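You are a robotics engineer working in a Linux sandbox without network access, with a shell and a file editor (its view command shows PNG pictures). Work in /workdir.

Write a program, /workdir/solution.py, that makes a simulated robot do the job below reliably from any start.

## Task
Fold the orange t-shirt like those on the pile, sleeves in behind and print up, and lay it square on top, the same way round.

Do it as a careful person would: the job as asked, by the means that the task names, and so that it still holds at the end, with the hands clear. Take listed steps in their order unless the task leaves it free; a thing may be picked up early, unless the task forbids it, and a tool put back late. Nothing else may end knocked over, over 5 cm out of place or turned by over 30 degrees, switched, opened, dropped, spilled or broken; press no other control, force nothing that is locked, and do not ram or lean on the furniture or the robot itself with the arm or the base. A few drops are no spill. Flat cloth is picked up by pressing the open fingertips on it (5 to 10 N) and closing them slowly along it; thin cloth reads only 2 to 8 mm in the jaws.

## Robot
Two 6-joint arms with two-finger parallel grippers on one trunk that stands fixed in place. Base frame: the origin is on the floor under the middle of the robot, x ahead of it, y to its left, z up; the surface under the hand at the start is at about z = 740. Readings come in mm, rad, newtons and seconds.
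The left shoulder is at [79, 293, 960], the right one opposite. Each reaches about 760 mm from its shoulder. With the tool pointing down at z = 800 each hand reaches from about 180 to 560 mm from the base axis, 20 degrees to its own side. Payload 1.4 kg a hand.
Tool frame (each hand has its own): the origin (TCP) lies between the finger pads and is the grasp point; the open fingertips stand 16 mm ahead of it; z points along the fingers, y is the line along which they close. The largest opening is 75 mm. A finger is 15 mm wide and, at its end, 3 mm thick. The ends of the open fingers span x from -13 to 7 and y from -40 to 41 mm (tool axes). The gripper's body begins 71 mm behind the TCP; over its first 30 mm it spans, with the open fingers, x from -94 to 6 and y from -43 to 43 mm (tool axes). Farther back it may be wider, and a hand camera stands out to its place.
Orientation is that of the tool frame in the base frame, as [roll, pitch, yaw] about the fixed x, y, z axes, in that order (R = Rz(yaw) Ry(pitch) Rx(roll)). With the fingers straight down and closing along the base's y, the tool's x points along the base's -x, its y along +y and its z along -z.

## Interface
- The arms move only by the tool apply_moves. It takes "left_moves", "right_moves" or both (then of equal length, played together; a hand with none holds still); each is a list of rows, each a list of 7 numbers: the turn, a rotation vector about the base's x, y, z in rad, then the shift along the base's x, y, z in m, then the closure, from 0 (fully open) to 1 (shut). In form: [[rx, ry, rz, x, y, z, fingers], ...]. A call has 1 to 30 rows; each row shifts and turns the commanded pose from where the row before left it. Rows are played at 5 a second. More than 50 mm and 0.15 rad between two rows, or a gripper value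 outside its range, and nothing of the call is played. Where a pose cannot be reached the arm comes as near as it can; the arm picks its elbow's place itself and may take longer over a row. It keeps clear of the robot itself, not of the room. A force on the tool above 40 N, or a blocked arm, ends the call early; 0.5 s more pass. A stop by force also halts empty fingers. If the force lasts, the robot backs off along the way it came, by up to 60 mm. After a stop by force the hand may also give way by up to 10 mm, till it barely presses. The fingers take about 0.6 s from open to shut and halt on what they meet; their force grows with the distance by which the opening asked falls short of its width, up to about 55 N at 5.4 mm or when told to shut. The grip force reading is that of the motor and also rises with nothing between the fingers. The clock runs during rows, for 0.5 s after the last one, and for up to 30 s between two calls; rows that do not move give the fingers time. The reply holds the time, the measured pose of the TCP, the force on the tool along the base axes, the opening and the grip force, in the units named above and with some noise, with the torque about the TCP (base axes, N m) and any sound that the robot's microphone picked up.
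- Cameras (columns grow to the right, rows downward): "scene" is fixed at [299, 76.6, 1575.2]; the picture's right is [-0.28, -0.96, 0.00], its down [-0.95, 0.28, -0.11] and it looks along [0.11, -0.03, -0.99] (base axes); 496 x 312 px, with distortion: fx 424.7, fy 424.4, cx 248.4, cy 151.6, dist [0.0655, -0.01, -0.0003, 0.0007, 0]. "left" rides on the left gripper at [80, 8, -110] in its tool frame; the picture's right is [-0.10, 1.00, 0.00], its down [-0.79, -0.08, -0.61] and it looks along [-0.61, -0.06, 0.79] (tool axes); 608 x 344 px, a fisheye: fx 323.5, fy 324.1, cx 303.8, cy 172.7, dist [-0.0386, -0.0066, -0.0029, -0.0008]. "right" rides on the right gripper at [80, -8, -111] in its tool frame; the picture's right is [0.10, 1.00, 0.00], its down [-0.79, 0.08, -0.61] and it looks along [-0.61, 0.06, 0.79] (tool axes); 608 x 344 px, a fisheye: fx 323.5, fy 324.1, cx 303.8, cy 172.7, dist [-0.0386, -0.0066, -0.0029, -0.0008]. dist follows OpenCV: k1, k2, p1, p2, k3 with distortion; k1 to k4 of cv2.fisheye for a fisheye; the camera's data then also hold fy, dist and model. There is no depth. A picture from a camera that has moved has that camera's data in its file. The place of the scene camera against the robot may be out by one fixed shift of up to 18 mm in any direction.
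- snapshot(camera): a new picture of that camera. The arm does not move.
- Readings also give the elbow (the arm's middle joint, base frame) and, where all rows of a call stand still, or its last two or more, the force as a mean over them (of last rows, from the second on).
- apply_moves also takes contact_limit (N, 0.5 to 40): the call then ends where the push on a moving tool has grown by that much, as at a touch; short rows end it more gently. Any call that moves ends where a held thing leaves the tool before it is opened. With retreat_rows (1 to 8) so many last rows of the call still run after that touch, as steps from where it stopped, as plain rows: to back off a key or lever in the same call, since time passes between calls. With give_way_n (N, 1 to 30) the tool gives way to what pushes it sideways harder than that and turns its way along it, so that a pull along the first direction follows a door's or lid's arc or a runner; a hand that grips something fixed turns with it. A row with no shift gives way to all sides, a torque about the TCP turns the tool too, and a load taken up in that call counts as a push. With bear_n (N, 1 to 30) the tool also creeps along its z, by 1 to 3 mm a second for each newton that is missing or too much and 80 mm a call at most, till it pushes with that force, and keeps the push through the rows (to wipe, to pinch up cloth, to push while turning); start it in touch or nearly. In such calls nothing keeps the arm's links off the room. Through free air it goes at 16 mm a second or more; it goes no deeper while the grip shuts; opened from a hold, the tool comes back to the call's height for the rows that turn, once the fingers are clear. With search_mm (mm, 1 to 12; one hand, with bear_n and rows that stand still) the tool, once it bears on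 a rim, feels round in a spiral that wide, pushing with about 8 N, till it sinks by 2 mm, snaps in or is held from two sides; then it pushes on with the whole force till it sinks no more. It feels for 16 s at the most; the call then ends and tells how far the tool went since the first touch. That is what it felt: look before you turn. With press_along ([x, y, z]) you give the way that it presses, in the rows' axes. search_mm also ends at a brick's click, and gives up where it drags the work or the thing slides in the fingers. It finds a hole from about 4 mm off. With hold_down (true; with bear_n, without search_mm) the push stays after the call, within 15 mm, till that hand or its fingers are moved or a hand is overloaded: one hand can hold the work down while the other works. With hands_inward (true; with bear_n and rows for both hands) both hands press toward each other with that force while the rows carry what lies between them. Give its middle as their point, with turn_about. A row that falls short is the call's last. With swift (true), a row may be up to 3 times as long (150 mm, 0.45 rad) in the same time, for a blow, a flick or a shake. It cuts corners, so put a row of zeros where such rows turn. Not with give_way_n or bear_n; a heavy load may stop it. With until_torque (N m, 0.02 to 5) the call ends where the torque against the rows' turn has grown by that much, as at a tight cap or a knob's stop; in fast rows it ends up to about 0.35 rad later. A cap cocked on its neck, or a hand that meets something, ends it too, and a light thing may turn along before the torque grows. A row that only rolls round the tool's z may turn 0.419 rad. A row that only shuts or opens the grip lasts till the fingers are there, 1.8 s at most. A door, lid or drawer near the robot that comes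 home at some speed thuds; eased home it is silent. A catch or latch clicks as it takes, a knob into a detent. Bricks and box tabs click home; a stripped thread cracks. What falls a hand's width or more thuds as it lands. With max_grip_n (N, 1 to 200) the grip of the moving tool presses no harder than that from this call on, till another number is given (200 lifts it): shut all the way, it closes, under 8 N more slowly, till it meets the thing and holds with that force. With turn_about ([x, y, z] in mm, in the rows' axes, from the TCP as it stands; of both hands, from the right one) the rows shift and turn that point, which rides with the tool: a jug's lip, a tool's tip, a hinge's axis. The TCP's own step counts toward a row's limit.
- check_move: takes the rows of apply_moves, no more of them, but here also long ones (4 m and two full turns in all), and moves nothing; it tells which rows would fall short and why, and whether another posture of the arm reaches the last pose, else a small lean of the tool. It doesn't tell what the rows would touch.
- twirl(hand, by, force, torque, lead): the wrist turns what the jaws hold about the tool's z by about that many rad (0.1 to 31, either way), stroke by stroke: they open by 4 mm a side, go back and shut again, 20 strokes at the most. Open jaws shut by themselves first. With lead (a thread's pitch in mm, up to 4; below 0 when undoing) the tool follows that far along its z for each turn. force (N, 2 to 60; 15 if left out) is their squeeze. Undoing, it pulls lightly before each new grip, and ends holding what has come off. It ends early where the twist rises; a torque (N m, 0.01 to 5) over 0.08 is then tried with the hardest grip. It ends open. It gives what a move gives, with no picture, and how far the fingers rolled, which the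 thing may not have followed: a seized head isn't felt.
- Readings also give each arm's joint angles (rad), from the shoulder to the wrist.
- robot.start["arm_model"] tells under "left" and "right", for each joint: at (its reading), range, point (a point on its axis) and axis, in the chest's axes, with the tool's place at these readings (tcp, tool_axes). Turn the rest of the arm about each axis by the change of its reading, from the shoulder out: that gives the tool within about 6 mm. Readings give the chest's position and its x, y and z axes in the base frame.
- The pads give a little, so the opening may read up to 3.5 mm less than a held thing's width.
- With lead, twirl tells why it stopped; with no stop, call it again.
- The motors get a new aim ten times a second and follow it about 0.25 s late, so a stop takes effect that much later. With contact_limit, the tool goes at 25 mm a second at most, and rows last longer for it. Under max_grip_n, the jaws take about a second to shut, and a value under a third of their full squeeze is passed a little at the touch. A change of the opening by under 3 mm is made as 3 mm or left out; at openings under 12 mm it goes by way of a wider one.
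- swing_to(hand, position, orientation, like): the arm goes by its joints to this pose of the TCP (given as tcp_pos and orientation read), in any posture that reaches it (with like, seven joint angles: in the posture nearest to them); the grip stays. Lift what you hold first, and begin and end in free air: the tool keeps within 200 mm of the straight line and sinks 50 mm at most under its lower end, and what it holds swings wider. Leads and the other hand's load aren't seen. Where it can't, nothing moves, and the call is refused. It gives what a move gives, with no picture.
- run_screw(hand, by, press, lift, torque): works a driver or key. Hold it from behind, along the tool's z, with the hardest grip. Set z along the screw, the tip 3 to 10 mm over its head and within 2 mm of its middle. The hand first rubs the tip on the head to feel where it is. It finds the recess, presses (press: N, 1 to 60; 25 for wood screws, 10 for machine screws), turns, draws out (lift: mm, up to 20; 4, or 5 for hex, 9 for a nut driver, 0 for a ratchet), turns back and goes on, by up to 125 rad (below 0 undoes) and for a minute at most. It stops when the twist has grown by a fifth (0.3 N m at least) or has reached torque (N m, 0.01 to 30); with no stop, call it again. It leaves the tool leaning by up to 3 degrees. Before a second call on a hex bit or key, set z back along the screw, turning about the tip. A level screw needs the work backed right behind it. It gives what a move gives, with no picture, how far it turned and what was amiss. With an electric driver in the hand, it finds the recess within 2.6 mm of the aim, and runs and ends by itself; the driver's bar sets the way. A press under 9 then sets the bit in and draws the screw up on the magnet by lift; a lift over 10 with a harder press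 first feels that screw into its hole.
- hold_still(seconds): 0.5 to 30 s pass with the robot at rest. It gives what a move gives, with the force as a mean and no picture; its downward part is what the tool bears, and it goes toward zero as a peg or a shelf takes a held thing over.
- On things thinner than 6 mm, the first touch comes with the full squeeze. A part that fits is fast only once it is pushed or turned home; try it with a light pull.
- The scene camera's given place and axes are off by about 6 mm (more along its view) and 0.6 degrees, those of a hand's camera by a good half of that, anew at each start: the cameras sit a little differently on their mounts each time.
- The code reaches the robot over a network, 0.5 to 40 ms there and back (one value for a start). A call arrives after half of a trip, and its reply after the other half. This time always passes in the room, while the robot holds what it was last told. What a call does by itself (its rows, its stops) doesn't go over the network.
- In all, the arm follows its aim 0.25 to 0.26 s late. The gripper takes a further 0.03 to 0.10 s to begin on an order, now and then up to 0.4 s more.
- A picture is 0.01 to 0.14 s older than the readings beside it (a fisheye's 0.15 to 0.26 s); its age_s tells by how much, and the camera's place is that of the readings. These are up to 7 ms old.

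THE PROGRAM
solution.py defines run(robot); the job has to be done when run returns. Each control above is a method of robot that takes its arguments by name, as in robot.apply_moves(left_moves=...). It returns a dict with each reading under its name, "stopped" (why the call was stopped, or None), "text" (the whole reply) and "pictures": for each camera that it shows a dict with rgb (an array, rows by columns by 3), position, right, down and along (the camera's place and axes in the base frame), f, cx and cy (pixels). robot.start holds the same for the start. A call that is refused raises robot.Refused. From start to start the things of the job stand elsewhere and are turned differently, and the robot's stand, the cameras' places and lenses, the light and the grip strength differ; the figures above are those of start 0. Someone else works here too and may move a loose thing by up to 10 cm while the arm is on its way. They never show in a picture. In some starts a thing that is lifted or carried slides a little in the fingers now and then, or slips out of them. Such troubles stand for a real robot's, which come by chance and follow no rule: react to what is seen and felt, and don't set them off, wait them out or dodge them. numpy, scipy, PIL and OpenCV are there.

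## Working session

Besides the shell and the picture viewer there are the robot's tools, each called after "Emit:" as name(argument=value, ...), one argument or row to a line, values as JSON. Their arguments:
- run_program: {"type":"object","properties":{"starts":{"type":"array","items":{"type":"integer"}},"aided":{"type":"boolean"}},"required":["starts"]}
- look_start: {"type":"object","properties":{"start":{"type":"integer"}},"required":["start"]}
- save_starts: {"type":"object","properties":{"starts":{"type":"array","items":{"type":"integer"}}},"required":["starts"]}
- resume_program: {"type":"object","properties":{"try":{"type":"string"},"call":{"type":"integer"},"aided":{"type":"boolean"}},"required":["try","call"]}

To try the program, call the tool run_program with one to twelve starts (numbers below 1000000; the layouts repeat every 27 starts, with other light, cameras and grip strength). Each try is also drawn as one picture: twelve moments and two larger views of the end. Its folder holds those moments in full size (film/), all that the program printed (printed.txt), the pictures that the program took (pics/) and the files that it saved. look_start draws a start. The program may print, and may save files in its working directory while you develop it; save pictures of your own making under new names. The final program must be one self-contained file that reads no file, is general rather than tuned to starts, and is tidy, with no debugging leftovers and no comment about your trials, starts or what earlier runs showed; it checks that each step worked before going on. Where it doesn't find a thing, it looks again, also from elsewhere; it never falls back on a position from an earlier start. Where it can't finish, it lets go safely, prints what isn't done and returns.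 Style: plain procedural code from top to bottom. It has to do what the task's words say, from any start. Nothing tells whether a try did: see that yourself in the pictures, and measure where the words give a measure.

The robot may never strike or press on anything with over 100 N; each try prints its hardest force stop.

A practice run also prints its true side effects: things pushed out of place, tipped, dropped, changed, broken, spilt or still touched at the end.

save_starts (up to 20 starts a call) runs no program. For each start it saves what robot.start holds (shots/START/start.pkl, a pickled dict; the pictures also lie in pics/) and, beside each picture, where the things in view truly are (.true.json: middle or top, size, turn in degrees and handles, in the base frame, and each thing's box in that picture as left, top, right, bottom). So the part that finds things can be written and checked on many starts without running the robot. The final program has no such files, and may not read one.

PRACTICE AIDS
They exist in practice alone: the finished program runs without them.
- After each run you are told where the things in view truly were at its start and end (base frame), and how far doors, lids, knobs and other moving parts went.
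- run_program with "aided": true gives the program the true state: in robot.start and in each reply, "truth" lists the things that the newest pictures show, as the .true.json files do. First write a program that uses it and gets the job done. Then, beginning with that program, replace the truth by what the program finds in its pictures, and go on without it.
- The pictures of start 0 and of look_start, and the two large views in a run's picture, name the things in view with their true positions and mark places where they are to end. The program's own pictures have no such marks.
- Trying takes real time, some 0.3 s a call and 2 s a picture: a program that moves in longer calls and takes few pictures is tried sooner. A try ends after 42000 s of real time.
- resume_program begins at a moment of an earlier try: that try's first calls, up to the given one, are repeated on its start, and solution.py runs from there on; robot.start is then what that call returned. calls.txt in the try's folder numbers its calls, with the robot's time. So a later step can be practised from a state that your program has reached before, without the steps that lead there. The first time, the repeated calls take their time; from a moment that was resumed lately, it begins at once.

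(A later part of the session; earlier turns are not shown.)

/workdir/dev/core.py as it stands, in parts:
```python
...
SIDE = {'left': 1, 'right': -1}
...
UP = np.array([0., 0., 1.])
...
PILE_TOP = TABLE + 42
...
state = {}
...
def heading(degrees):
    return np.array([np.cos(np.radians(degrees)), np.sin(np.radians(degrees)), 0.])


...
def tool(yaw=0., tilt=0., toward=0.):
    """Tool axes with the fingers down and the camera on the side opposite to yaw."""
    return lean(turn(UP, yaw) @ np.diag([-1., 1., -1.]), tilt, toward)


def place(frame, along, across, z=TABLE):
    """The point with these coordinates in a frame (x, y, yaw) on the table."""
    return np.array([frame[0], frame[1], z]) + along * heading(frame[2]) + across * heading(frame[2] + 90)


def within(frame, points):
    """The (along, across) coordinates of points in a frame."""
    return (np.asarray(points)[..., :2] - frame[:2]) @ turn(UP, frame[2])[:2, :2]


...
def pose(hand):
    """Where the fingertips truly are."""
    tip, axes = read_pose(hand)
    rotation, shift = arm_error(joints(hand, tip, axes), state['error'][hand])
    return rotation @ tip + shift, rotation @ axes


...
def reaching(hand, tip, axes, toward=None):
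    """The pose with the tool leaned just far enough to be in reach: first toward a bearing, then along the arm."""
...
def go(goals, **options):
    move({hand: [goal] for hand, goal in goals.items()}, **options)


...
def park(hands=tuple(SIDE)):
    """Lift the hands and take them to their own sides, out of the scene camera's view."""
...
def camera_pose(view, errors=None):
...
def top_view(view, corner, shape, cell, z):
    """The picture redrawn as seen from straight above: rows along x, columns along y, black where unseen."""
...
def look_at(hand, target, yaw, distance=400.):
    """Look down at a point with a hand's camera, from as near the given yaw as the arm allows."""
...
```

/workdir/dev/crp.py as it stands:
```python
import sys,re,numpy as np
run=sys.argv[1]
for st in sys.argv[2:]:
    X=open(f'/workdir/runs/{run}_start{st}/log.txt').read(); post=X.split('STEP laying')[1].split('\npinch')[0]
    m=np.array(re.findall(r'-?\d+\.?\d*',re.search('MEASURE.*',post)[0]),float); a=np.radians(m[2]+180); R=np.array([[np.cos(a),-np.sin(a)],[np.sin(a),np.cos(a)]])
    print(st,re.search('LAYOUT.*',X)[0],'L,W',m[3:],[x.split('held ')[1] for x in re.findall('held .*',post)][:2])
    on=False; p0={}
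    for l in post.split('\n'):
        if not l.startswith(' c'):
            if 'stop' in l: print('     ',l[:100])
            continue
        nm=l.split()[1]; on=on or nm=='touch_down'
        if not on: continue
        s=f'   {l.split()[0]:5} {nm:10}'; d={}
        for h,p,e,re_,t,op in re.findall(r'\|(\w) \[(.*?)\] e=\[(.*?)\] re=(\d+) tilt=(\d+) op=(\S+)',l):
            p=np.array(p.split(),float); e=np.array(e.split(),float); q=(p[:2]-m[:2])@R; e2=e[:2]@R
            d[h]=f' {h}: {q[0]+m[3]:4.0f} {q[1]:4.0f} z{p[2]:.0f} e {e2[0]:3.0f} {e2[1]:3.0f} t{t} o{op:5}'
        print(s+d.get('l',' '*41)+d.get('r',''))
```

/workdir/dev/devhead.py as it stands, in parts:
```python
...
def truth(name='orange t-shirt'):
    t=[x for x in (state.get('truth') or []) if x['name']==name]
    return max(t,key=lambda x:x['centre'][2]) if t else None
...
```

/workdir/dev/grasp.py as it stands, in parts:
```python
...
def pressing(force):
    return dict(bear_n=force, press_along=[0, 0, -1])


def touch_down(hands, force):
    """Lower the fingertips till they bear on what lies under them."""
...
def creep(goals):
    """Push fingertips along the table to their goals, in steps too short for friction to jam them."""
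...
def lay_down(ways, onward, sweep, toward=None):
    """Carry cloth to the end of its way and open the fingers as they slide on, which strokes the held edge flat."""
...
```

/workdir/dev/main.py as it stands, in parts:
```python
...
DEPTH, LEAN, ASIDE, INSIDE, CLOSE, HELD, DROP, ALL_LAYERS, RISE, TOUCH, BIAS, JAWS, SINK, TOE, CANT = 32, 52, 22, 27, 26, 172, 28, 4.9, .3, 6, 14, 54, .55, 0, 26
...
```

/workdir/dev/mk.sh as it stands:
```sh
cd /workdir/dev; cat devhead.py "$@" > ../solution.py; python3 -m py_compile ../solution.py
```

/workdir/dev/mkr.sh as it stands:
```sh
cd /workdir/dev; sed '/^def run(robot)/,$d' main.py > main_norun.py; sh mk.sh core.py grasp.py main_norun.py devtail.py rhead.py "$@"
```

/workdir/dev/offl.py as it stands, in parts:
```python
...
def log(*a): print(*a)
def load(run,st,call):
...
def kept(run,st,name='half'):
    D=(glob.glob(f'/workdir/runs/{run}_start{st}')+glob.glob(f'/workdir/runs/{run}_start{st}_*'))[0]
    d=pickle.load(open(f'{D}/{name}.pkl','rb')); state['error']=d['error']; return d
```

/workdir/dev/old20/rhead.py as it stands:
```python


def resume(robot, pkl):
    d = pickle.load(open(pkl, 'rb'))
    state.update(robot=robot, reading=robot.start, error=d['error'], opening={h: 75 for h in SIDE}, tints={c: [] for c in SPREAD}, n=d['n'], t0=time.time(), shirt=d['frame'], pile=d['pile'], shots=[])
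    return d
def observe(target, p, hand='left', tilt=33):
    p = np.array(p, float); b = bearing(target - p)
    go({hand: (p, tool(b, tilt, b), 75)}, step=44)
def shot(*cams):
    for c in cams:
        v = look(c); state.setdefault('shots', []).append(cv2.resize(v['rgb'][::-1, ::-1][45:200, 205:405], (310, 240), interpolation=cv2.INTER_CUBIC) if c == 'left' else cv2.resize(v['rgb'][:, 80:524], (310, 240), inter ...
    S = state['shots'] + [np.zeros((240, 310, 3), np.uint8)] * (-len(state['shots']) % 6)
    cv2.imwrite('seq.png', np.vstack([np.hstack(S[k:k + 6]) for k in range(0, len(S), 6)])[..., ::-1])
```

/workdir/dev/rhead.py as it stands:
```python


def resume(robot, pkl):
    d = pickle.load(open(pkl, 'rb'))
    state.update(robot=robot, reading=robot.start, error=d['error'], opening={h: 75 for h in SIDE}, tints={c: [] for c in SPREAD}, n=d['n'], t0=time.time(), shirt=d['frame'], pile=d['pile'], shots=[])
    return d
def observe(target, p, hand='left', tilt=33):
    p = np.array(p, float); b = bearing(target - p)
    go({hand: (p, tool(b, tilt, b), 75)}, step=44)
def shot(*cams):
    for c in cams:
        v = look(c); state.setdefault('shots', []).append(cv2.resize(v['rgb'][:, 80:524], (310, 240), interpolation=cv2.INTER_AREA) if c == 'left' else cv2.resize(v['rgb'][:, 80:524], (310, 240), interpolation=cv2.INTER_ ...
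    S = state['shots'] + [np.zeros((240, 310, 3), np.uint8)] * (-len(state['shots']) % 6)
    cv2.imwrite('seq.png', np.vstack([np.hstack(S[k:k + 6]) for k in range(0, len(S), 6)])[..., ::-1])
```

View /workdir/tmp/m1.png

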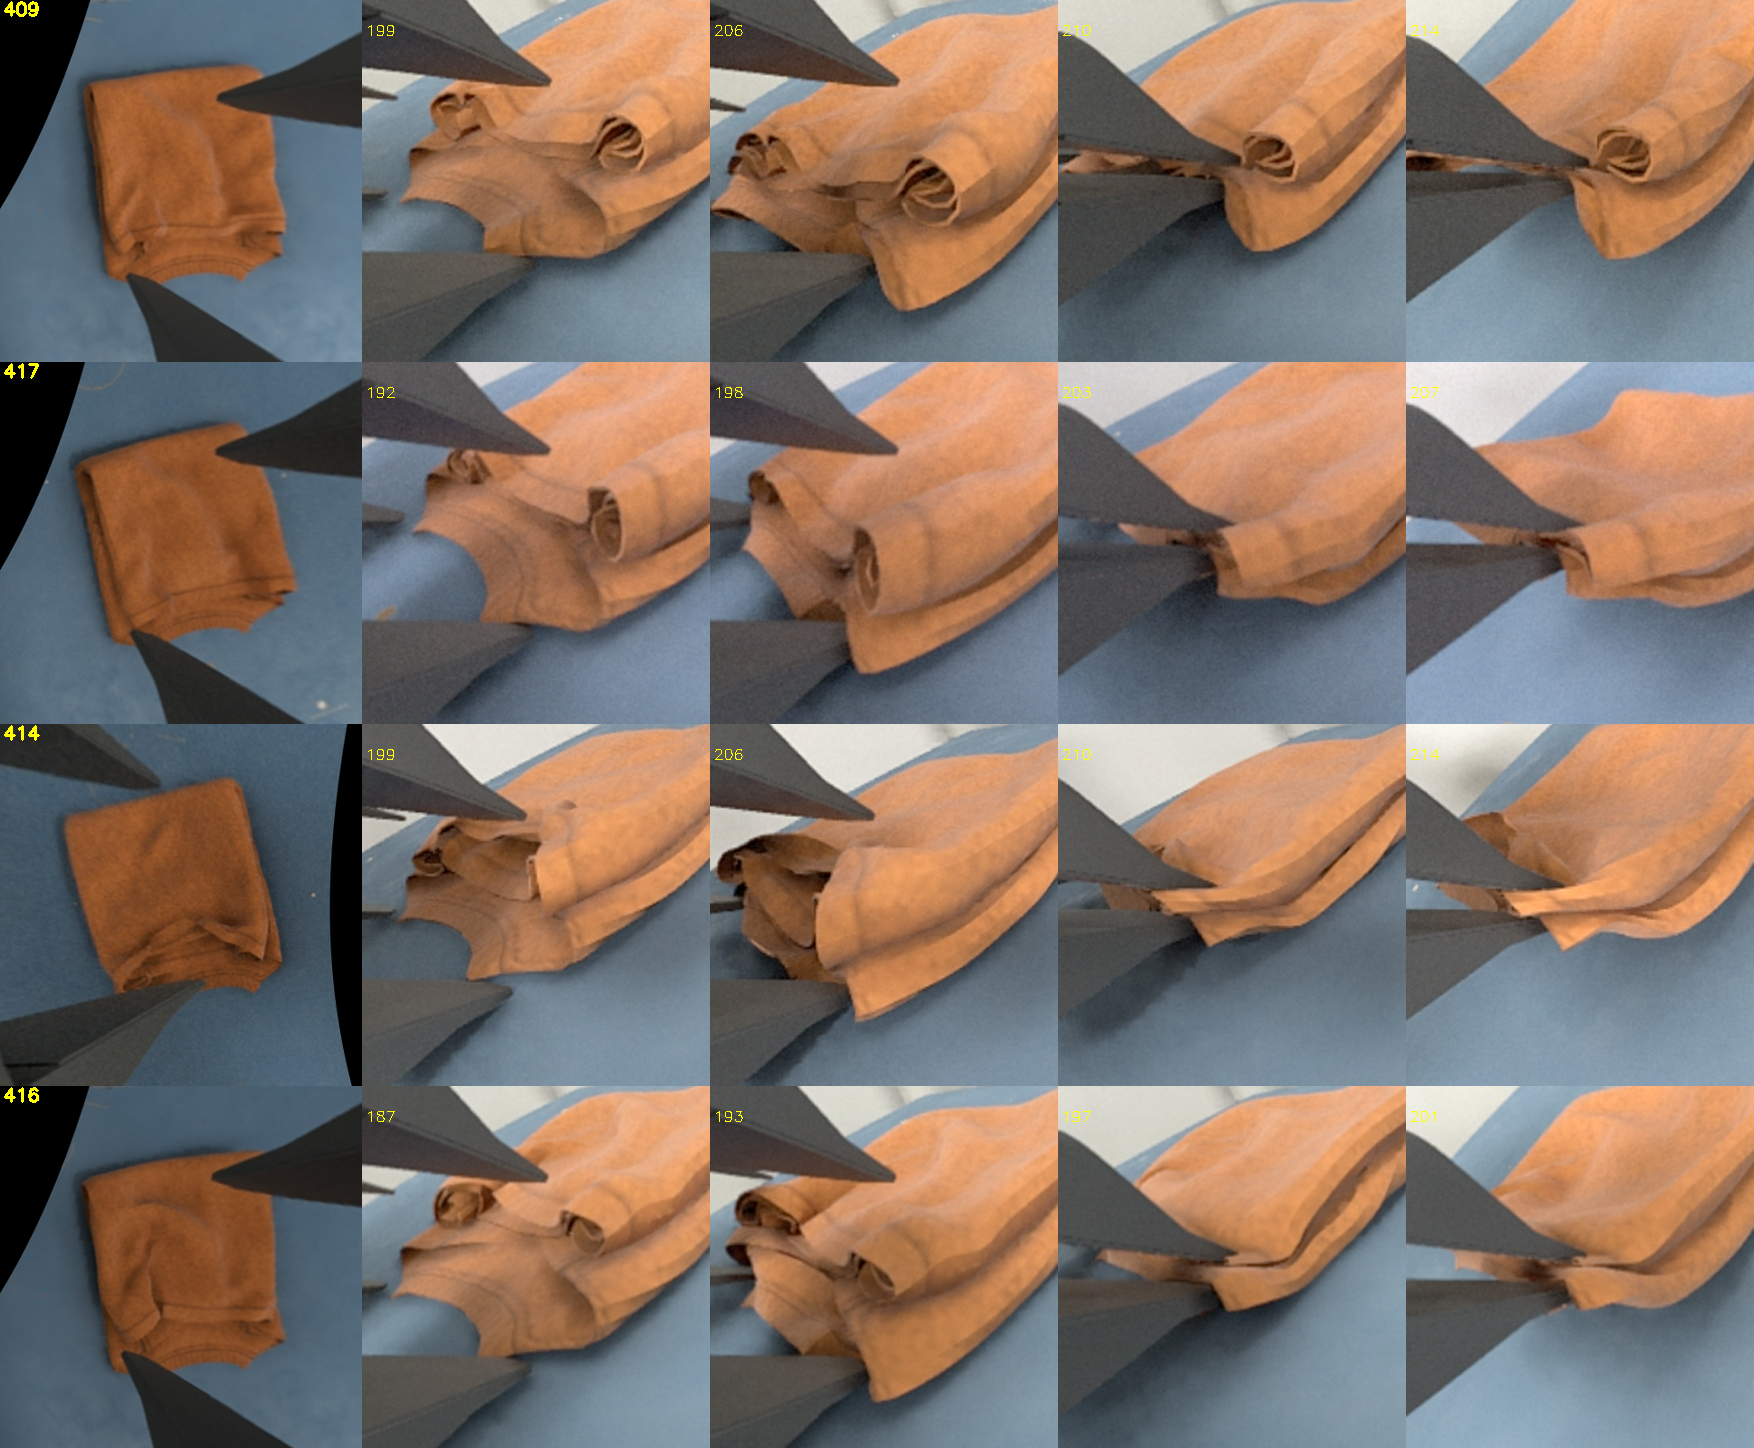

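View /workdir/tmp/m.png

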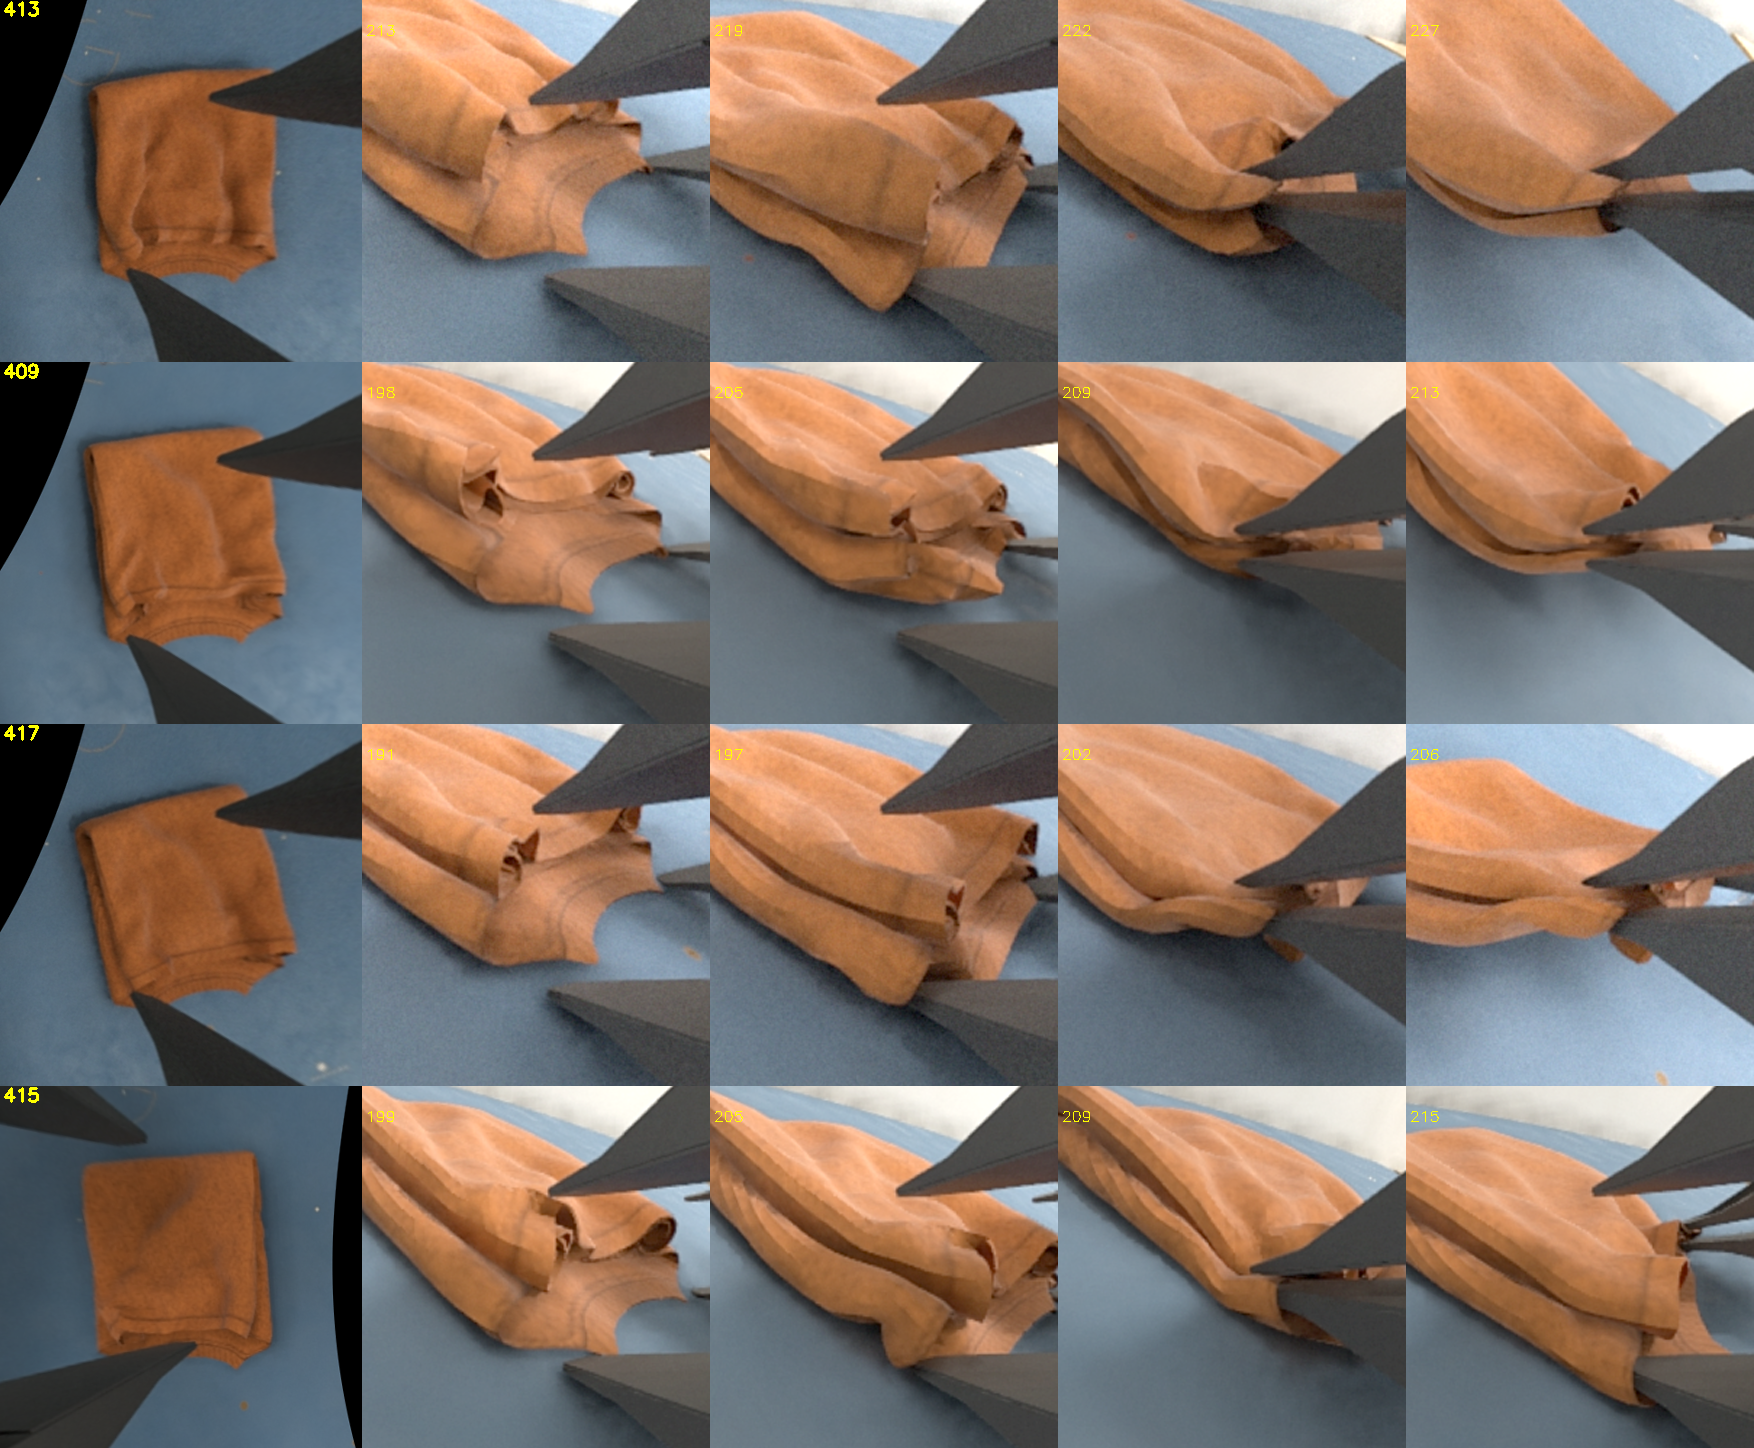

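```bash
cd /workdir/dev; cat > ext.py <<'EOF'
exec(open('offl.py').read()); import re,ast,os
run=sys.argv[1]; tiles=[]
for st in sys.argv[2:]:
    D=f'/workdir/runs/{run}_start{st}'; X=open(D+'/log.txt').read(); d=kept(run,st,'hang'); post=X.split('KEEP hang')[-1]
    P=[ast.literal_eval(l[4:]) for l in post.split('\n') if l.startswith('TOP')][-1]
    c=[int(x) for x in re.findall(r' c(\d+) look_at',post)][1]+2
    v=load(run,st,c); tp=np.r_[P['centre'][:2],P['yaw']+90]
    t=top_view(v,tp[:2]-200,(400,400),1,800); t=cv2.warpAffine(t,cv2.getRotationMatrix2D((200,200),-tp[2],1),(400,400))
    t=np.clip(255*(t/np.percentile(t[...,0],85)*.8)**.8,0,255).astype(np.uint8)
    cv2.rectangle(t,(200-95,200-115),(200+94,200+114),(0,255,0),1)
    for y in (200-90,200+89): cv2.line(t,(60,y),(340,y),(255,255,0),1)
    t=cv2.resize(t[50:350,50:350][::-1,::-1,::-1],(450,450),interpolation=cv2.INTER_CUBIC); cv2.putText(t,st+str(within(tp,camera_pose(v)[0]).round()),(3,15),0,.6,(0,255,255),2); tiles.append(t)
tiles+=[tiles[0]*0]*(-len(tiles)%4)
cv2.imwrite('/workdir/tmp/m.png',np.vstack([np.hstack(tiles[k:k+4]) for k in range(0,len(tiles),4)]))
EOF
python3 ext.py 045 405 406 408 409 411 412 413 414 416 417 418; python3 crp.py 045 413 406 408 412 416 418
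```

```text
413 LAYOUT 8 17 L,W [226. 187.] ['left [ 59. -29.] 5.1', 'right [64. 23.] 8.2']
   c187  touch_down l:   -1   65 z767 e   1  -1 t53 o53.7  r:    3  -53 z774 e   2   1 t54 o53.0 
   c188  touch_down l:   -0   65 z767 e   1  -0 t53 o53.7  r:    4  -51 z774 e   2   3 t54 o53.0 
   c191  creep      l:   16   65 z770 e   2   1 t54 o53.7  r:   12  -42 z774 e  -8   8 t55 o53.0 
   c192  creep      l:   34   64 z769 e   4  -0 t55 o53.7  r:   21  -39 z774 e  -5   5 t55 o53.0 
   c193  creep      l:   50   60 z769 e   2  -1 t55 o53.7  r:   35  -41 z774 e   0   1 t55 o53.0 
   c194  creep      l:   56   60 z769 e   1  -0 t56 o53.7  r:   47  -45 z774 e   0   1 t55 o53.0 
   c197  clasp      l:   65   63 z754 e  -0  -2 t55 o5.1   r:   68  -56 z763 e  11  -6 t56 o8.2  
406 LAYOUT 1 4 L,W [220. 198.] ['left [ 67. -28.] 9.0', 'right [63. 22.] 8.6']
   c170  touch_down l:   -3   77 z769 e   0   0 t57 o55.4  r:   -0  -70 z769 e  -1   0 t57 o52.8 
   c171  touch_down l:   -1   77 z769 e   2  -0 t58 o55.4  r:    2  -67 z769 e   2   3 t58 o52.8 
   c174  creep      l:    6   75 z768 e  -6  -1 t58 o55.4  r:   10  -62 z770 e  -6   6 t58 o52.8 
   c175  creep      l:   26   74 z771 e   5   0 t57 o55.4  r:   21  -60 z770 e  -3   4 t58 o53.1 
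   c176  creep      l:   32   73 z768 e  -8   1 t57 o55.4  r:   32  -59 z770 e  -1   4 t58 o52.8 
   c177  creep      l:   53   72 z769 e   8   1 t58 o55.4  r:   46  -65 z770 e   1   1 t58 o52.8 
   c180  clasp      l:   65   73 z753 e   2  -1 t58 o9.0   r:   61  -72 z755 e   5  -7 t58 o8.6  
408 LAYOUT 3 17 L,W [235. 201.] ['left [ 59. -31.] 7.8', 'right [61. 25.] 8.1']
   c172  touch_down l:    3   70 z770 e   1  -1 t53 o52.5  r:    6  -56 z773 e   2   1 t53 o54.0 
   c173  touch_down l:    3   70 z770 e   0   0 t53 o52.9  r:    6  -54 z773 e   0   2 t54 o53.6 
   c176  creep      l:    5   70 z769 e -13   1 t52 o52.5  r:   15  -46 z773 e  -5   7 t54 o54.0 
   c177  creep      l:    5   70 z771 e   9  -1 t52 o52.9  r:   26  -42 z774 e  -2   5 t54 o53.6 
   c178  creep      l:   25   69 z772 e   7  -0 t54 o52.9  r:   39  -44 z774 e  -1   2 t55 o54.0 
   c179  creep      l:   44   67 z772 e   5  -1 t55 o52.9  r:   53  -49 z774 e   0   0 t55 o54.0 
   c180  creep      l:   61   65 z772 e   3  -0 t56 o52.9 
   c183  clasp      l:   69   67 z756 e  -2  -4 t55 o7.8   r:   68  -58 z762 e   6  -4 t55 o8.1  
412 LAYOUT 7 17 L,W [223. 198.] ['left [ 63. -30.] 7.8', 'right [63. 24.] 9.0']
   c165  touch_down l:   -0   74 z768 e   1  -0 t53 o55.4  r:   -2  -74 z763 e  -2  -2 t53 o54.0 
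   c166  touch_down l:   -0   74 z768 e   1  -0 t54 o55.4  r:    0  -73 z763 e   2   1 t53 o53.9 
   c169  creep      l:   15   74 z771 e   1   2 t54 o55.5  r:    9  -66 z763 e  -5   7 t54 o53.9 
   c170  creep      l:   19   74 z767 e -10   1 t53 o55.4  r:   21  -62 z763 e  -3   4 t54 o53.9 
   c171  creep      l:   44   71 z771 e  12  -1 t54 o55.5  r:   35  -63 z763 e   0   2 t54 o53.9 
   c172  creep      l:   56   70 z769 e   3  -0 t55 o55.4  r:   47  -67 z763 e   0   1 t54 o54.0 
   c175  clasp      l:   69   72 z753 e   2  -2 t55 o7.8   r:   64  -75 z751 e   7  -5 t55 o9.0  
416 LAYOUT 11 4 L,W [227. 186.] ['left [ 70. -29.] 9.2', 'right [63. 23.] 7.8']
   c161  touch_down l:    2   71 z764 e   2   1 t56 o53.0  r:   -1  -64 z767 e  -2  -1 t56 o55.8 
   c162  touch_down l:    5   70 z764 e   3  -1 t57 o52.7  r:    1  -62 z767 e   2   2 t57 o55.8 
   c165  creep      l:   12   69 z764 e  -7   0 t57 o52.7  r:   11  -56 z767 e  -4   6 t57 o55.8 
   c166  creep      l:   24   68 z765 e  -2  -1 t56 o53.0  r:   22  -51 z767 e  -2   4 t57 o55.8 
   c167  creep      l:   41   67 z765 e   3  -0 t57 o53.0  r:   36  -53 z767 e   0   1 t58 o55.8 
   c168  creep      l:   60   66 z768 e   5  -1 t57 o53.0  r:   48  -57 z767 e  -1   1 t58 o55.8 
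   c171  clasp      l:   76   67 z754 e   7  -1 t59 o9.2   r:   63  -63 z752 e   6  -5 t58 o7.8  
418 LAYOUT 13 17 L,W [222. 191.] ['left [ 63. -32.] 8.0', 'right [52. 19.] 8.0']
   c164  touch_down l:    6   67 z769 e   2  -0 t53 o54.3  r:    2  -51 z768 e   1   2 t54 o55.5 
   c165  touch_down l:    8   67 z769 e   2  -0 t54 o54.3  r:    4  -49 z768 e   3   1 t54 o55.5 
   c168  creep      l:   16   66 z769 e  -6   1 t54 o54.3  r:   10  -43 z768 e  -8   5 t54 o55.5 
   c169  creep      l:   33   62 z769 e   4  -2 t54 o54.3  r:   19  -39 z768 e  -5   6 t54 o55.5 
   c170  creep      l:   47   62 z771 e   0   1 t54 o54.7  r:   20  -39 z769 e   8   1 t55 o55.5 
   c171  creep      l:   57   60 z770 e   1  -0 t54 o54.3  r:   25  -38 z768 e  -9   4 t55 o55.5 
   c172  creep                                               r:   25  -38 z769 e   8   1 t56 o55.1 
   c173  creep                                               r:   30  -39 z769 e  -9   4 t56 o55.5 
   c174  creep                                               r:   30  -39 z769 e   8   1 t57 o55.1 
   c175  creep                                               r:   35  -41 z768 e  -9   4 t56 o55.1 
   c176  creep                                               r:   36  -41 z769 e   9   0 t57 o55.1 
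   c177  creep                                               r:   40  -43 z768 e  -9   4 t57 o55.1 
   c178  creep                                               r:   40  -43 z769 e   8   1 t58 o55.1 
   c181  clasp      l:   71   60 z756 e   4  -4 t55 o8.0   r:   53  -60 z753 e   3 -11 t57 o8.0  
```

View /workdir/tmp/m.png

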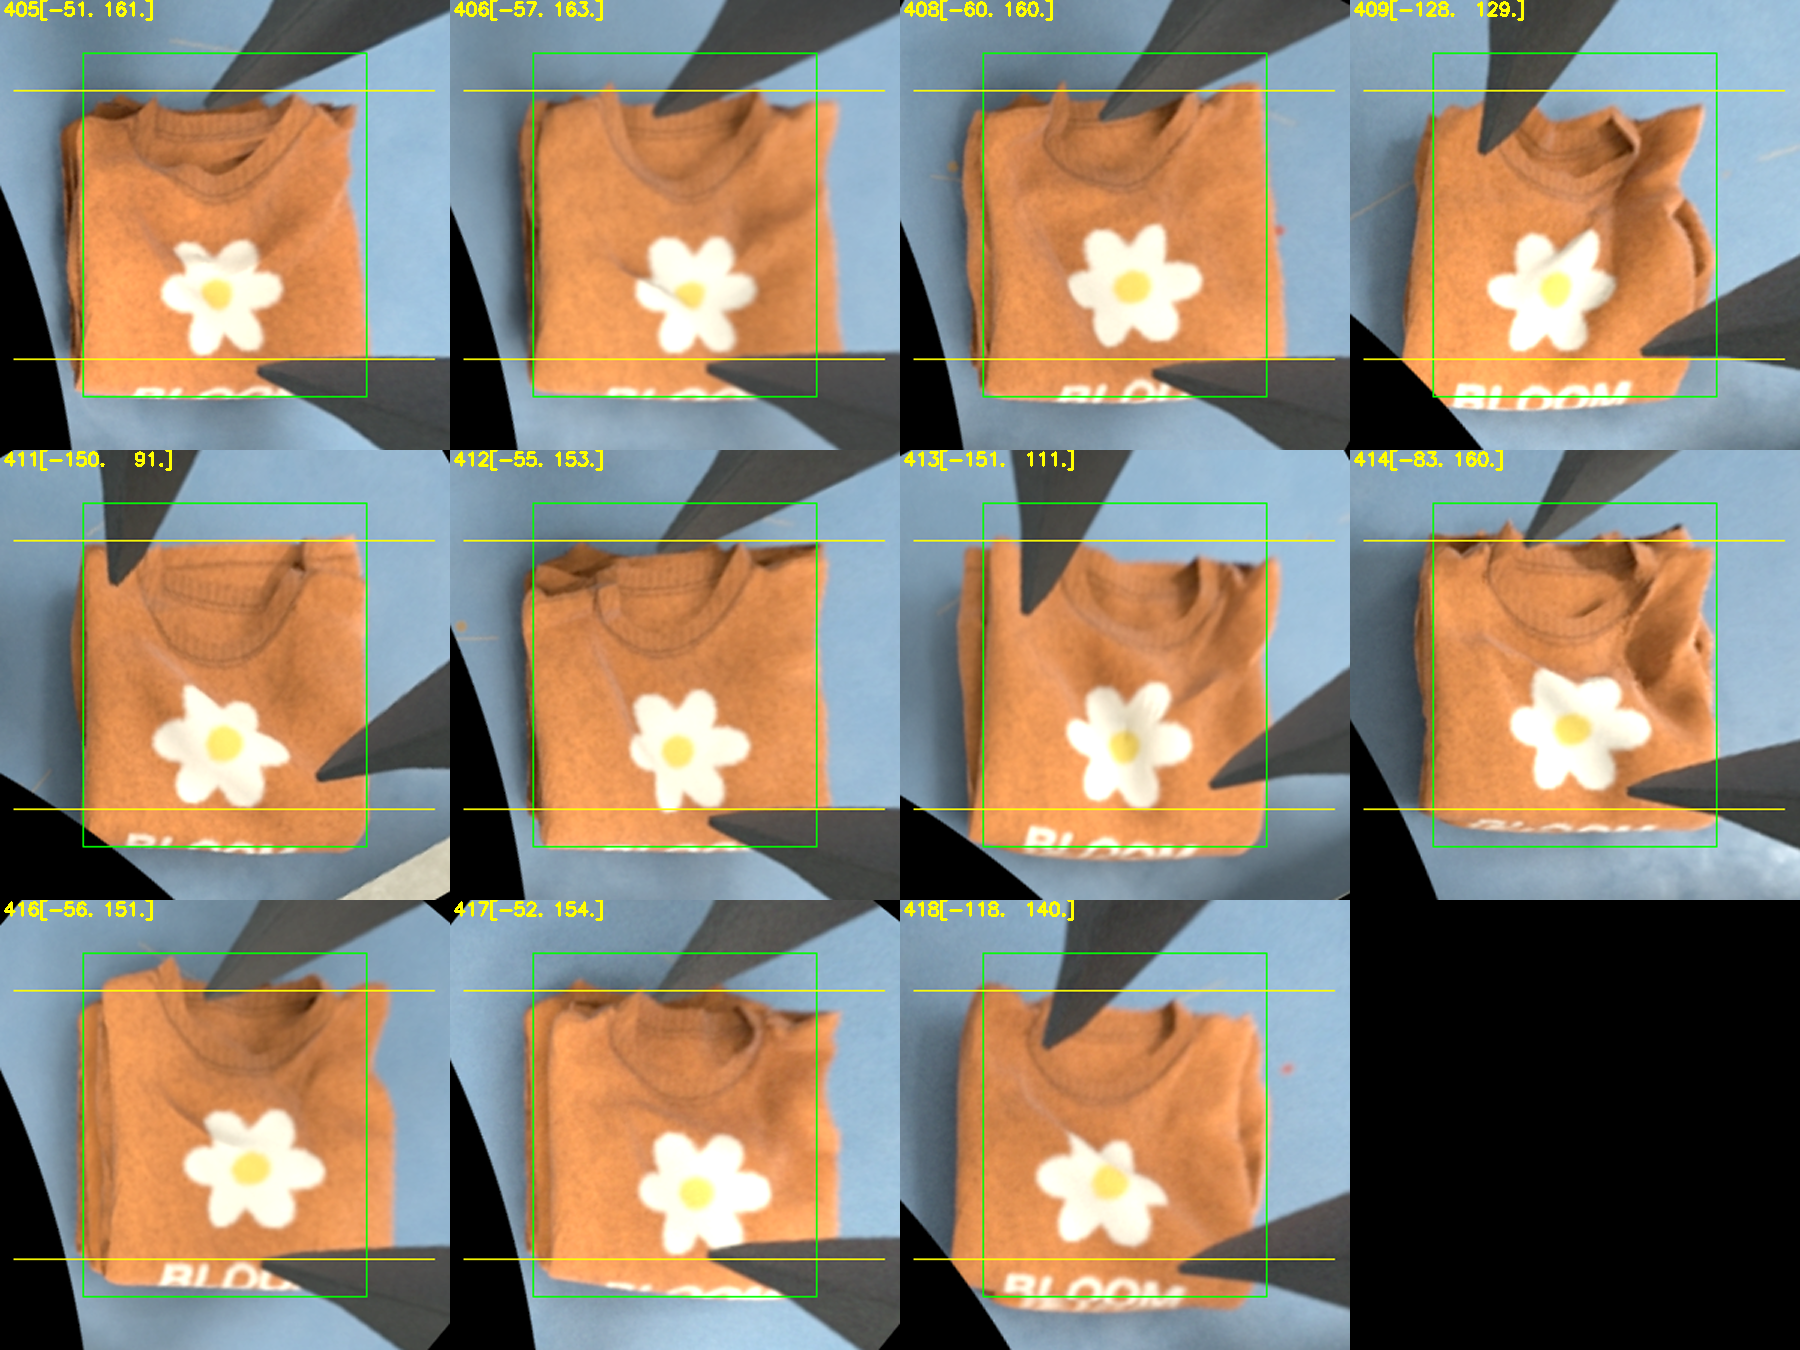

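```bash
cd /workdir/dev; ls -t e*.py | head -5; cat e16.py | head -60; grep -h "KEEP hang" /workdir/runs/045_start{405,412,414,417,418,406}/log.txt; grep -l hang.pkl e*.py
```

```text
ext.py
e18.py
e17.py
e16.py
e15.py


def run(robot):
    d = resume(robot, '/workdir/runs/018_start108/half.pkl')
    turn_round()
    fetch_pile()
    lay_on_pile()
    return_pile()
KEEP hang call 209
KEEP hang call 198
KEEP hang call 206
KEEP hang call 199
KEEP hang call 204
KEEP hang call 203
```

```bash
cd /workdir/dev; cat > e19.py <<'EOF'


HANG = {209: 405, 198: 412, 206: 414, 199: 417, 204: 418, 203: 406}
def hang_state(robot):
    p = np.array(robot.start['left_tcp_pos'])
    best = None
    for st in HANG.values():
        d = pickle.load(open(f'/workdir/runs/045_start{st}/hang.pkl', 'rb'))
        e = np.linalg.norm(d['ways']['left'][23][0] - p)
        if best is None or e < best[0]: best = e, st
    d = resume(robot, f'/workdir/runs/045_start{best[1]}/hang.pkl'); state['opening'] = {h: 0 for h in SIDE}
    log('START', best)
    return d
def report(pile, name):
    park()
    v = look_at('right', place(pile, 105, 0, 800), pile[2] - 80, 330); T = truth(); P = truth('folded orange t-shirt')
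    tp = np.r_[P['centre'][:2], P['yaw'] + 90]; f = np.r_[place(tp, -114.5, 0)[:2], tp[2]]
    t = top_view(v, tp[:2] - 200, (400, 400), 1, 800); t = cv2.warpAffine(t, cv2.getRotationMatrix2D((200, 200), -tp[2], 1), (400, 400))
    t = np.clip(255 * (t / np.percentile(t[..., 0], 85) * .8) ** .8, 0, 255).astype(np.uint8)
    cv2.rectangle(t, (200 - 95, 200 - 115), (200 + 94, 200 + 114), (0, 255, 0), 1)
    t = cv2.resize(t[50:350, 50:350][::-1, ::-1, ::-1], (450, 450), interpolation=cv2.INTER_CUBIC); cv2.putText(t, name, (3, 15), 0, .6, (0, 255, 255), 2)
    state.setdefault('tiles', []).append(t); cv2.imwrite('rep.png', np.hstack(state['tiles']))
    c = sorted(within(f, np.array(T['corners'])).round().astype(int).tolist())
    log('REP', name, 'piece', within(pile, f[:2]).round(), round(tp[2] - pile[2]), P['centre'][2], 'corners', c, 'hem', within(f, np.array(T['own_corners'][:2])).round().tolist(), 'neck', within(f, np.array(T['neck'])).round(), T['neck'][2], 'top', T['top_z'], 'z', T['centre'][2])
    park(['right'])
def stroke(pile, at, across, height, length, out, force=0):
    def poses(a, c, h):
        return {hand: (*reaching(hand, place(pile, a, side * c, PILE_TOP + h), tool(pile[2] - 90 * side, 26, pile[2] - 90 * side)), 20) for hand, side in SIDE.items()}
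    go(poses(at, across + 40, 120), step=44)
    go(poses(at, across, 50)); go(poses(at, across, 32), step=10)
    if force:
        touch_down(SIDE, force)
        go({hand: (pose(hand)[0] + length * heading(pile[2]) + out * side * heading(pile[2] + 90), None, None) for hand, side in SIDE.items()}, step=8, **pressing(force))
    else:
        go(poses(at, across, height), step=8)
        go(poses(at + length, across + out, height), step=8)
    shot(*SIDE)
    go({hand: (pose(hand)[0] + 60 * UP, None, None) for hand in SIDE}, step=20)
def run(robot):
    d = hang_state(robot); pile = d['pile']
    lay_down({hand: way[24:] for hand, way in d['ways'].items()}, heading(pile[2]) + RISE * UP, 45)
    report(pile, 'plain')
    stroke(pile, 150, 52, 14, 28, 10)
    report(pile, 'h14')
    stroke(pile, 150, 52, 0, 22, 8, 2)
    report(pile, 'bear2')
EOF
sh mkr.sh e19.py
```

```text
(no output)
```

Emit:
resume_program(
  try="045_start405",
  call=209,
  aided=true,
)

```text
start 405: the program ran to its end; ended at 318 s after 39 calls; force stops 2, the hardest at 40 N; side effects: stall pile was pushed out of place; picture: runs/046_start405/film.png
truly, at the start (base frame, mm): orange t-shirt middle [529.0, -1.0, 742.0], its own corners (two of the hem, then the upper outer ends) [[313.0, -188.0, 742.0], [284.0, 144.0, 742.0], [621.0, 260.0, 743.0], [666.0, -243.0, 743.0]], the middle of its top edge [731.0, 17.0, 742.0], 100% lying open
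truly, at the end (base frame, mm): orange t-shirt middle [392.0, -123.0, 794.0], its own corners (two of the hem, then the upper outer ends) [[469.0, -33.0, 788.0], [493.0, -158.0, 787.0], [403.0, -81.0, 786.0], [408.0, -150.0, 791.0]], the middle of its top edge [489.0, -83.0, 788.0], 28% lying open; folded orange t-shirt middle [399.0, -119.0, 771.0], turned -73.0 degrees; folded orange t-shirt middle [408.0, -114.0, 750.0], turned -73.0 degrees
```

```bash
cd /workdir/runs/046_start405; grep -E "REP|START|stroke|touch|!!" log.txt | cut -c1-250; python3 -c "
from PIL import Image
a=Image.open('rep.png'); b=Image.open('seq.png'); W=Image.new('RGB',(max(a.width,b.width),a.height+b.height)); W.paste(a,(0,0)); W.paste(b,(0,a.height)); W.save('/workdir/tmp/m.png')"
```

```text
START (np.float64(23.48554190262159), 405)
REP plain piece [ 7. -1.] -1 771.0 corners [[6, 89], [8, -101], [190, 88], [207, -81]] hem [[200.0, 57.0], [189.0, -62.0]] neck [197.   3.] 797.0 top 825.0 z 796.0
 c221 stroke t=277/118 |l [398 -15 906] e=[1 5 4] re=1 tilt=26 op=19.9 |r [ 456 -202  902] e=[ 2 -7  0] re=0 tilt=26 op=19.9
 c222 stroke t=278/120 |l [407 -58 834] e=[-3  0  2] re=1 tilt=26 op=19.9 |r [ 447 -155  837] e=[5 2 5] re=1 tilt=26 op=19.9
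 c223 stroke t=279/127 |l [411 -61 817] e=[ 1 -3  3] re=1 tilt=26 op=19.9 |r [ 442 -156  815] e=[1 1 1] re=0 tilt=26 op=19.9
 c224 stroke t=280/143 |l [411 -60 800] e=[ 2 -2  4] re=1 tilt=26 op=19.9 |r [ 440 -156  796] e=[-1  0  0] re=0 tilt=26 op=19.9
 c225 stroke t=282/169 |l [424 -50 798] e=[ -8 -11   2] re=2 tilt=28 op=19.9 |r [ 463 -157  792] e=[-8  0 -4] re=2 tilt=26 op=19.9
 c228 stroke t=283/195 |l [423 -39 832] e=[ -1  11 -26] re=3 tilt=24 op=19.9 |r [ 463 -157  839] e=[  0   0 -13] re=1 tilt=27 op=19.9
REP h14 piece [ 7. -1.] -1 771.0 corners [[8, 89], [9, -101], [200, 98], [211, -83]] hem [[205.0, 61.0], [190.0, -63.0]] neck [207.   7.] 788.0 top 817.0 z 795.0
 c234 stroke t=298/224 |l [397 -11 904] e=[0 8 2] re=1 tilt=26 op=19.9 |r [ 459 -200  905] e=[ 6 -5  3] re=0 tilt=26 op=19.9
 c235 stroke t=299/226 |l [410 -60 835] e=[ 1 -2  3] re=1 tilt=26 op=19.9 |r [ 445 -154  837] e=[3 3 5] re=1 tilt=26 op=19.9
 c236 stroke t=300/230 |l [411 -61 817] e=[ 2 -3  3] re=1 tilt=27 op=19.9 |r [ 441 -156  815] e=[0 1 1] re=0 tilt=26 op=19.9
 c237 touch_down t=302/246 |l [411 -61 803] e=[  1   0 -14] re=0 tilt=27 op=19.9 |r [ 441 -157  803] e=[ -1  -1 -12] re=0 tilt=26 op=19.9
 c238 touch_down t=303/271 |l [411 -61 796] e=[ 0  0 -7] re=0 tilt=27 op=19.9 |r [ 441 -156  794] e=[ 1  1 -9] re=0 tilt=26 op=19.9
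 c239 touch_down t=305/295 |l [412 -61 795] e=[ 0  0 -1] re=0 tilt=27 op=19.9 |r [ 441 -155  792] e=[ 0  0 -2] re=0 tilt=27 op=19.9
 c240 stroke t=306/314 |l [420 -58 796] e=[-10 -12   0] re=2 tilt=28 op=19.9 |r [ 447 -156  787] e=[-18   0  -5] re=3 tilt=27 op=19.9
 c243 stroke t=307/341 |l [421 -46 828] e=[  1  12 -28] re=3 tilt=25 op=19.9 |r [ 455 -155  832] e=[  8   1 -16] re=1 tilt=27 op=19.9
REP bear2 piece [ 7. -1.] -1 771.0 corners [[8, 88], [12, -102], [200, 98], [212, -83]] hem [[207.0, 62.0], [193.0, -65.0]] neck [211.   8.] 788.0 top 815.0 z 794.0
```

View /workdir/tmp/m.png

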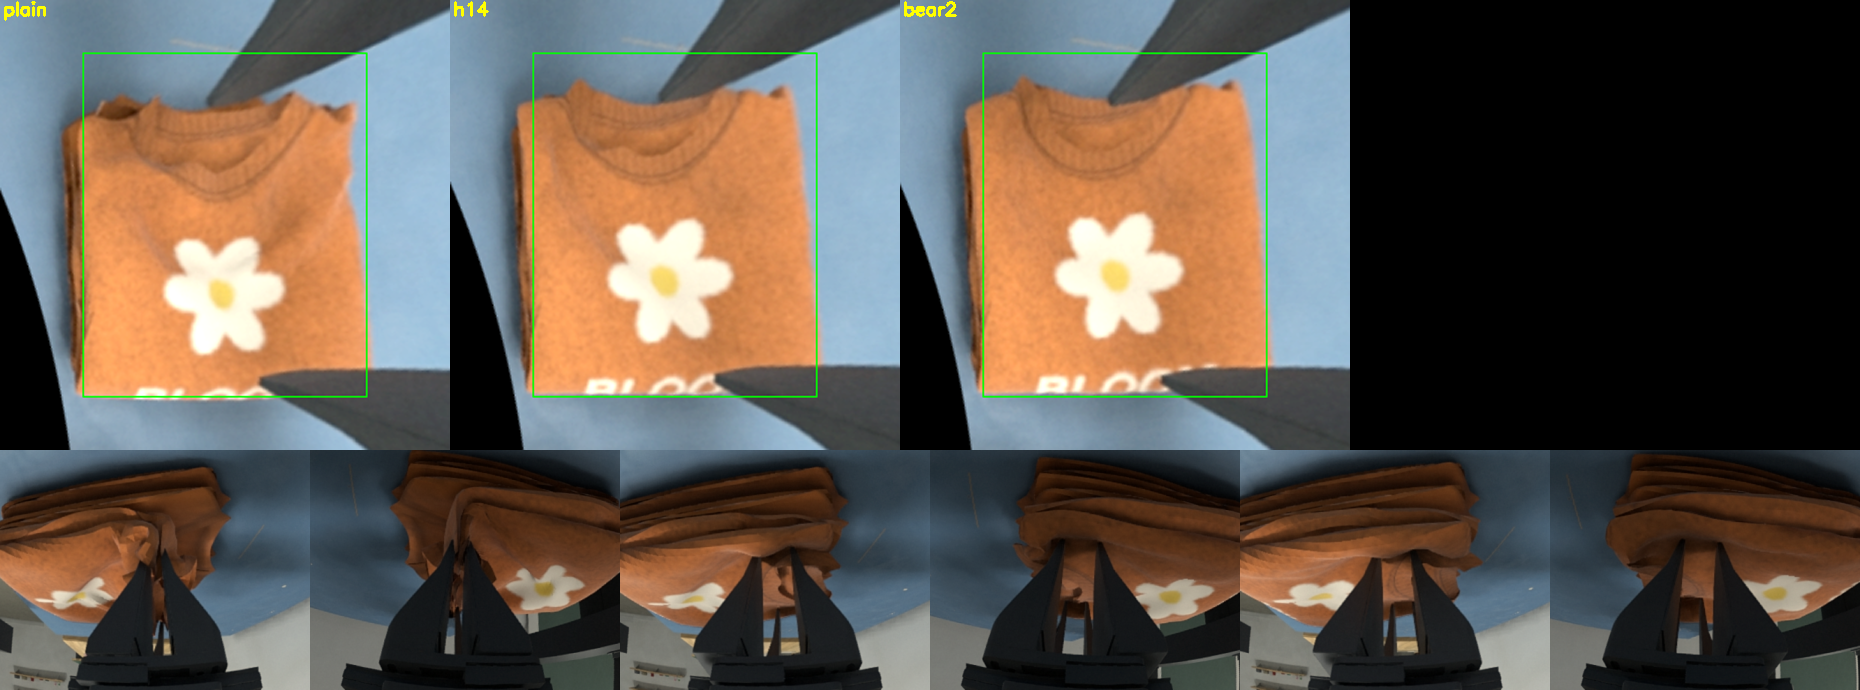

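```bash
cd /workdir/dev; python3 - <<'EOF'
s=open('e19.py').read()
s=s.replace("""        go({hand: (pose(hand)[0] + length * heading(pile[2]) + out * side * heading(pile[2] + 90), None, None) for hand, side in SIDE.items()}, step=8, **pressing(force))
""","""        creep({hand: pose(hand)[0] + length * heading(pile[2]) + out * side * heading(pile[2] + 90) for hand, side in SIDE.items()})
""")
s=s[:s.index("    report(pile, 'plain')")]+"""    stroke(pile, 145, 52, 0, 32, 6, 2)
    report(pile, 'creep32')
    stroke(pile, 145, 52, 17, 35, 6)
    report(pile, 'h17')
    stroke(pile, 145, 52, 0, 32, 0, 2)
    report(pile, 'creep32')
"""
open('e19.py','w').write(s)
EOF
sh mkr.sh e19.py; cat > rep.sh <<'EOF'
cd /workdir/runs/$1; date; grep -E "REP|START| c[0-9]+ (stroke|touch|creep|smooth)|!!" log.txt | cut -c1-250; python3 -c "
from PIL import Image
a=Image.open('rep.png'); b=Image.open('seq.png'); W=Image.new('RGB',(max(a.width,b.width),a.height+b.height)); W.paste(a,(0,0)); W.paste(b,(0,a.height)); W.save('/workdir/tmp/m.png')"
EOF
```

```text
(no output)
```

Emit:
resume_program(
  try="045_start405",
  call=209,
  aided=true,
)

```text
start 405: the program ran to its end; ended at 353 s after 69 calls; force stops 0; side effects: stall pile was pushed out of place; picture: runs/047_start405/film.png
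truly, at the start (base frame, mm): orange t-shirt middle [529.0, -1.0, 742.0], its own corners (two of the hem, then the upper outer ends) [[313.0, -188.0, 742.0], [284.0, 144.0, 742.0], [621.0, 260.0, 743.0], [666.0, -243.0, 743.0]], the middle of its top edge [731.0, 17.0, 742.0], 100% lying open
truly, at the end (base frame, mm): orange t-shirt middle [395.0, -122.0, 794.0], its own corners (two of the hem, then the upper outer ends) [[467.0, -31.0, 788.0], [493.0, -156.0, 787.0], [415.0, -81.0, 786.0], [409.0, -146.0, 793.0]], the middle of its top edge [495.0, -82.0, 783.0], 28% lying open; folded orange t-shirt middle [401.0, -119.0, 771.0], turned -73.0 degrees; folded orange t-shirt middle [408.0, -114.0, 750.0], turned -73.0 degrees
```

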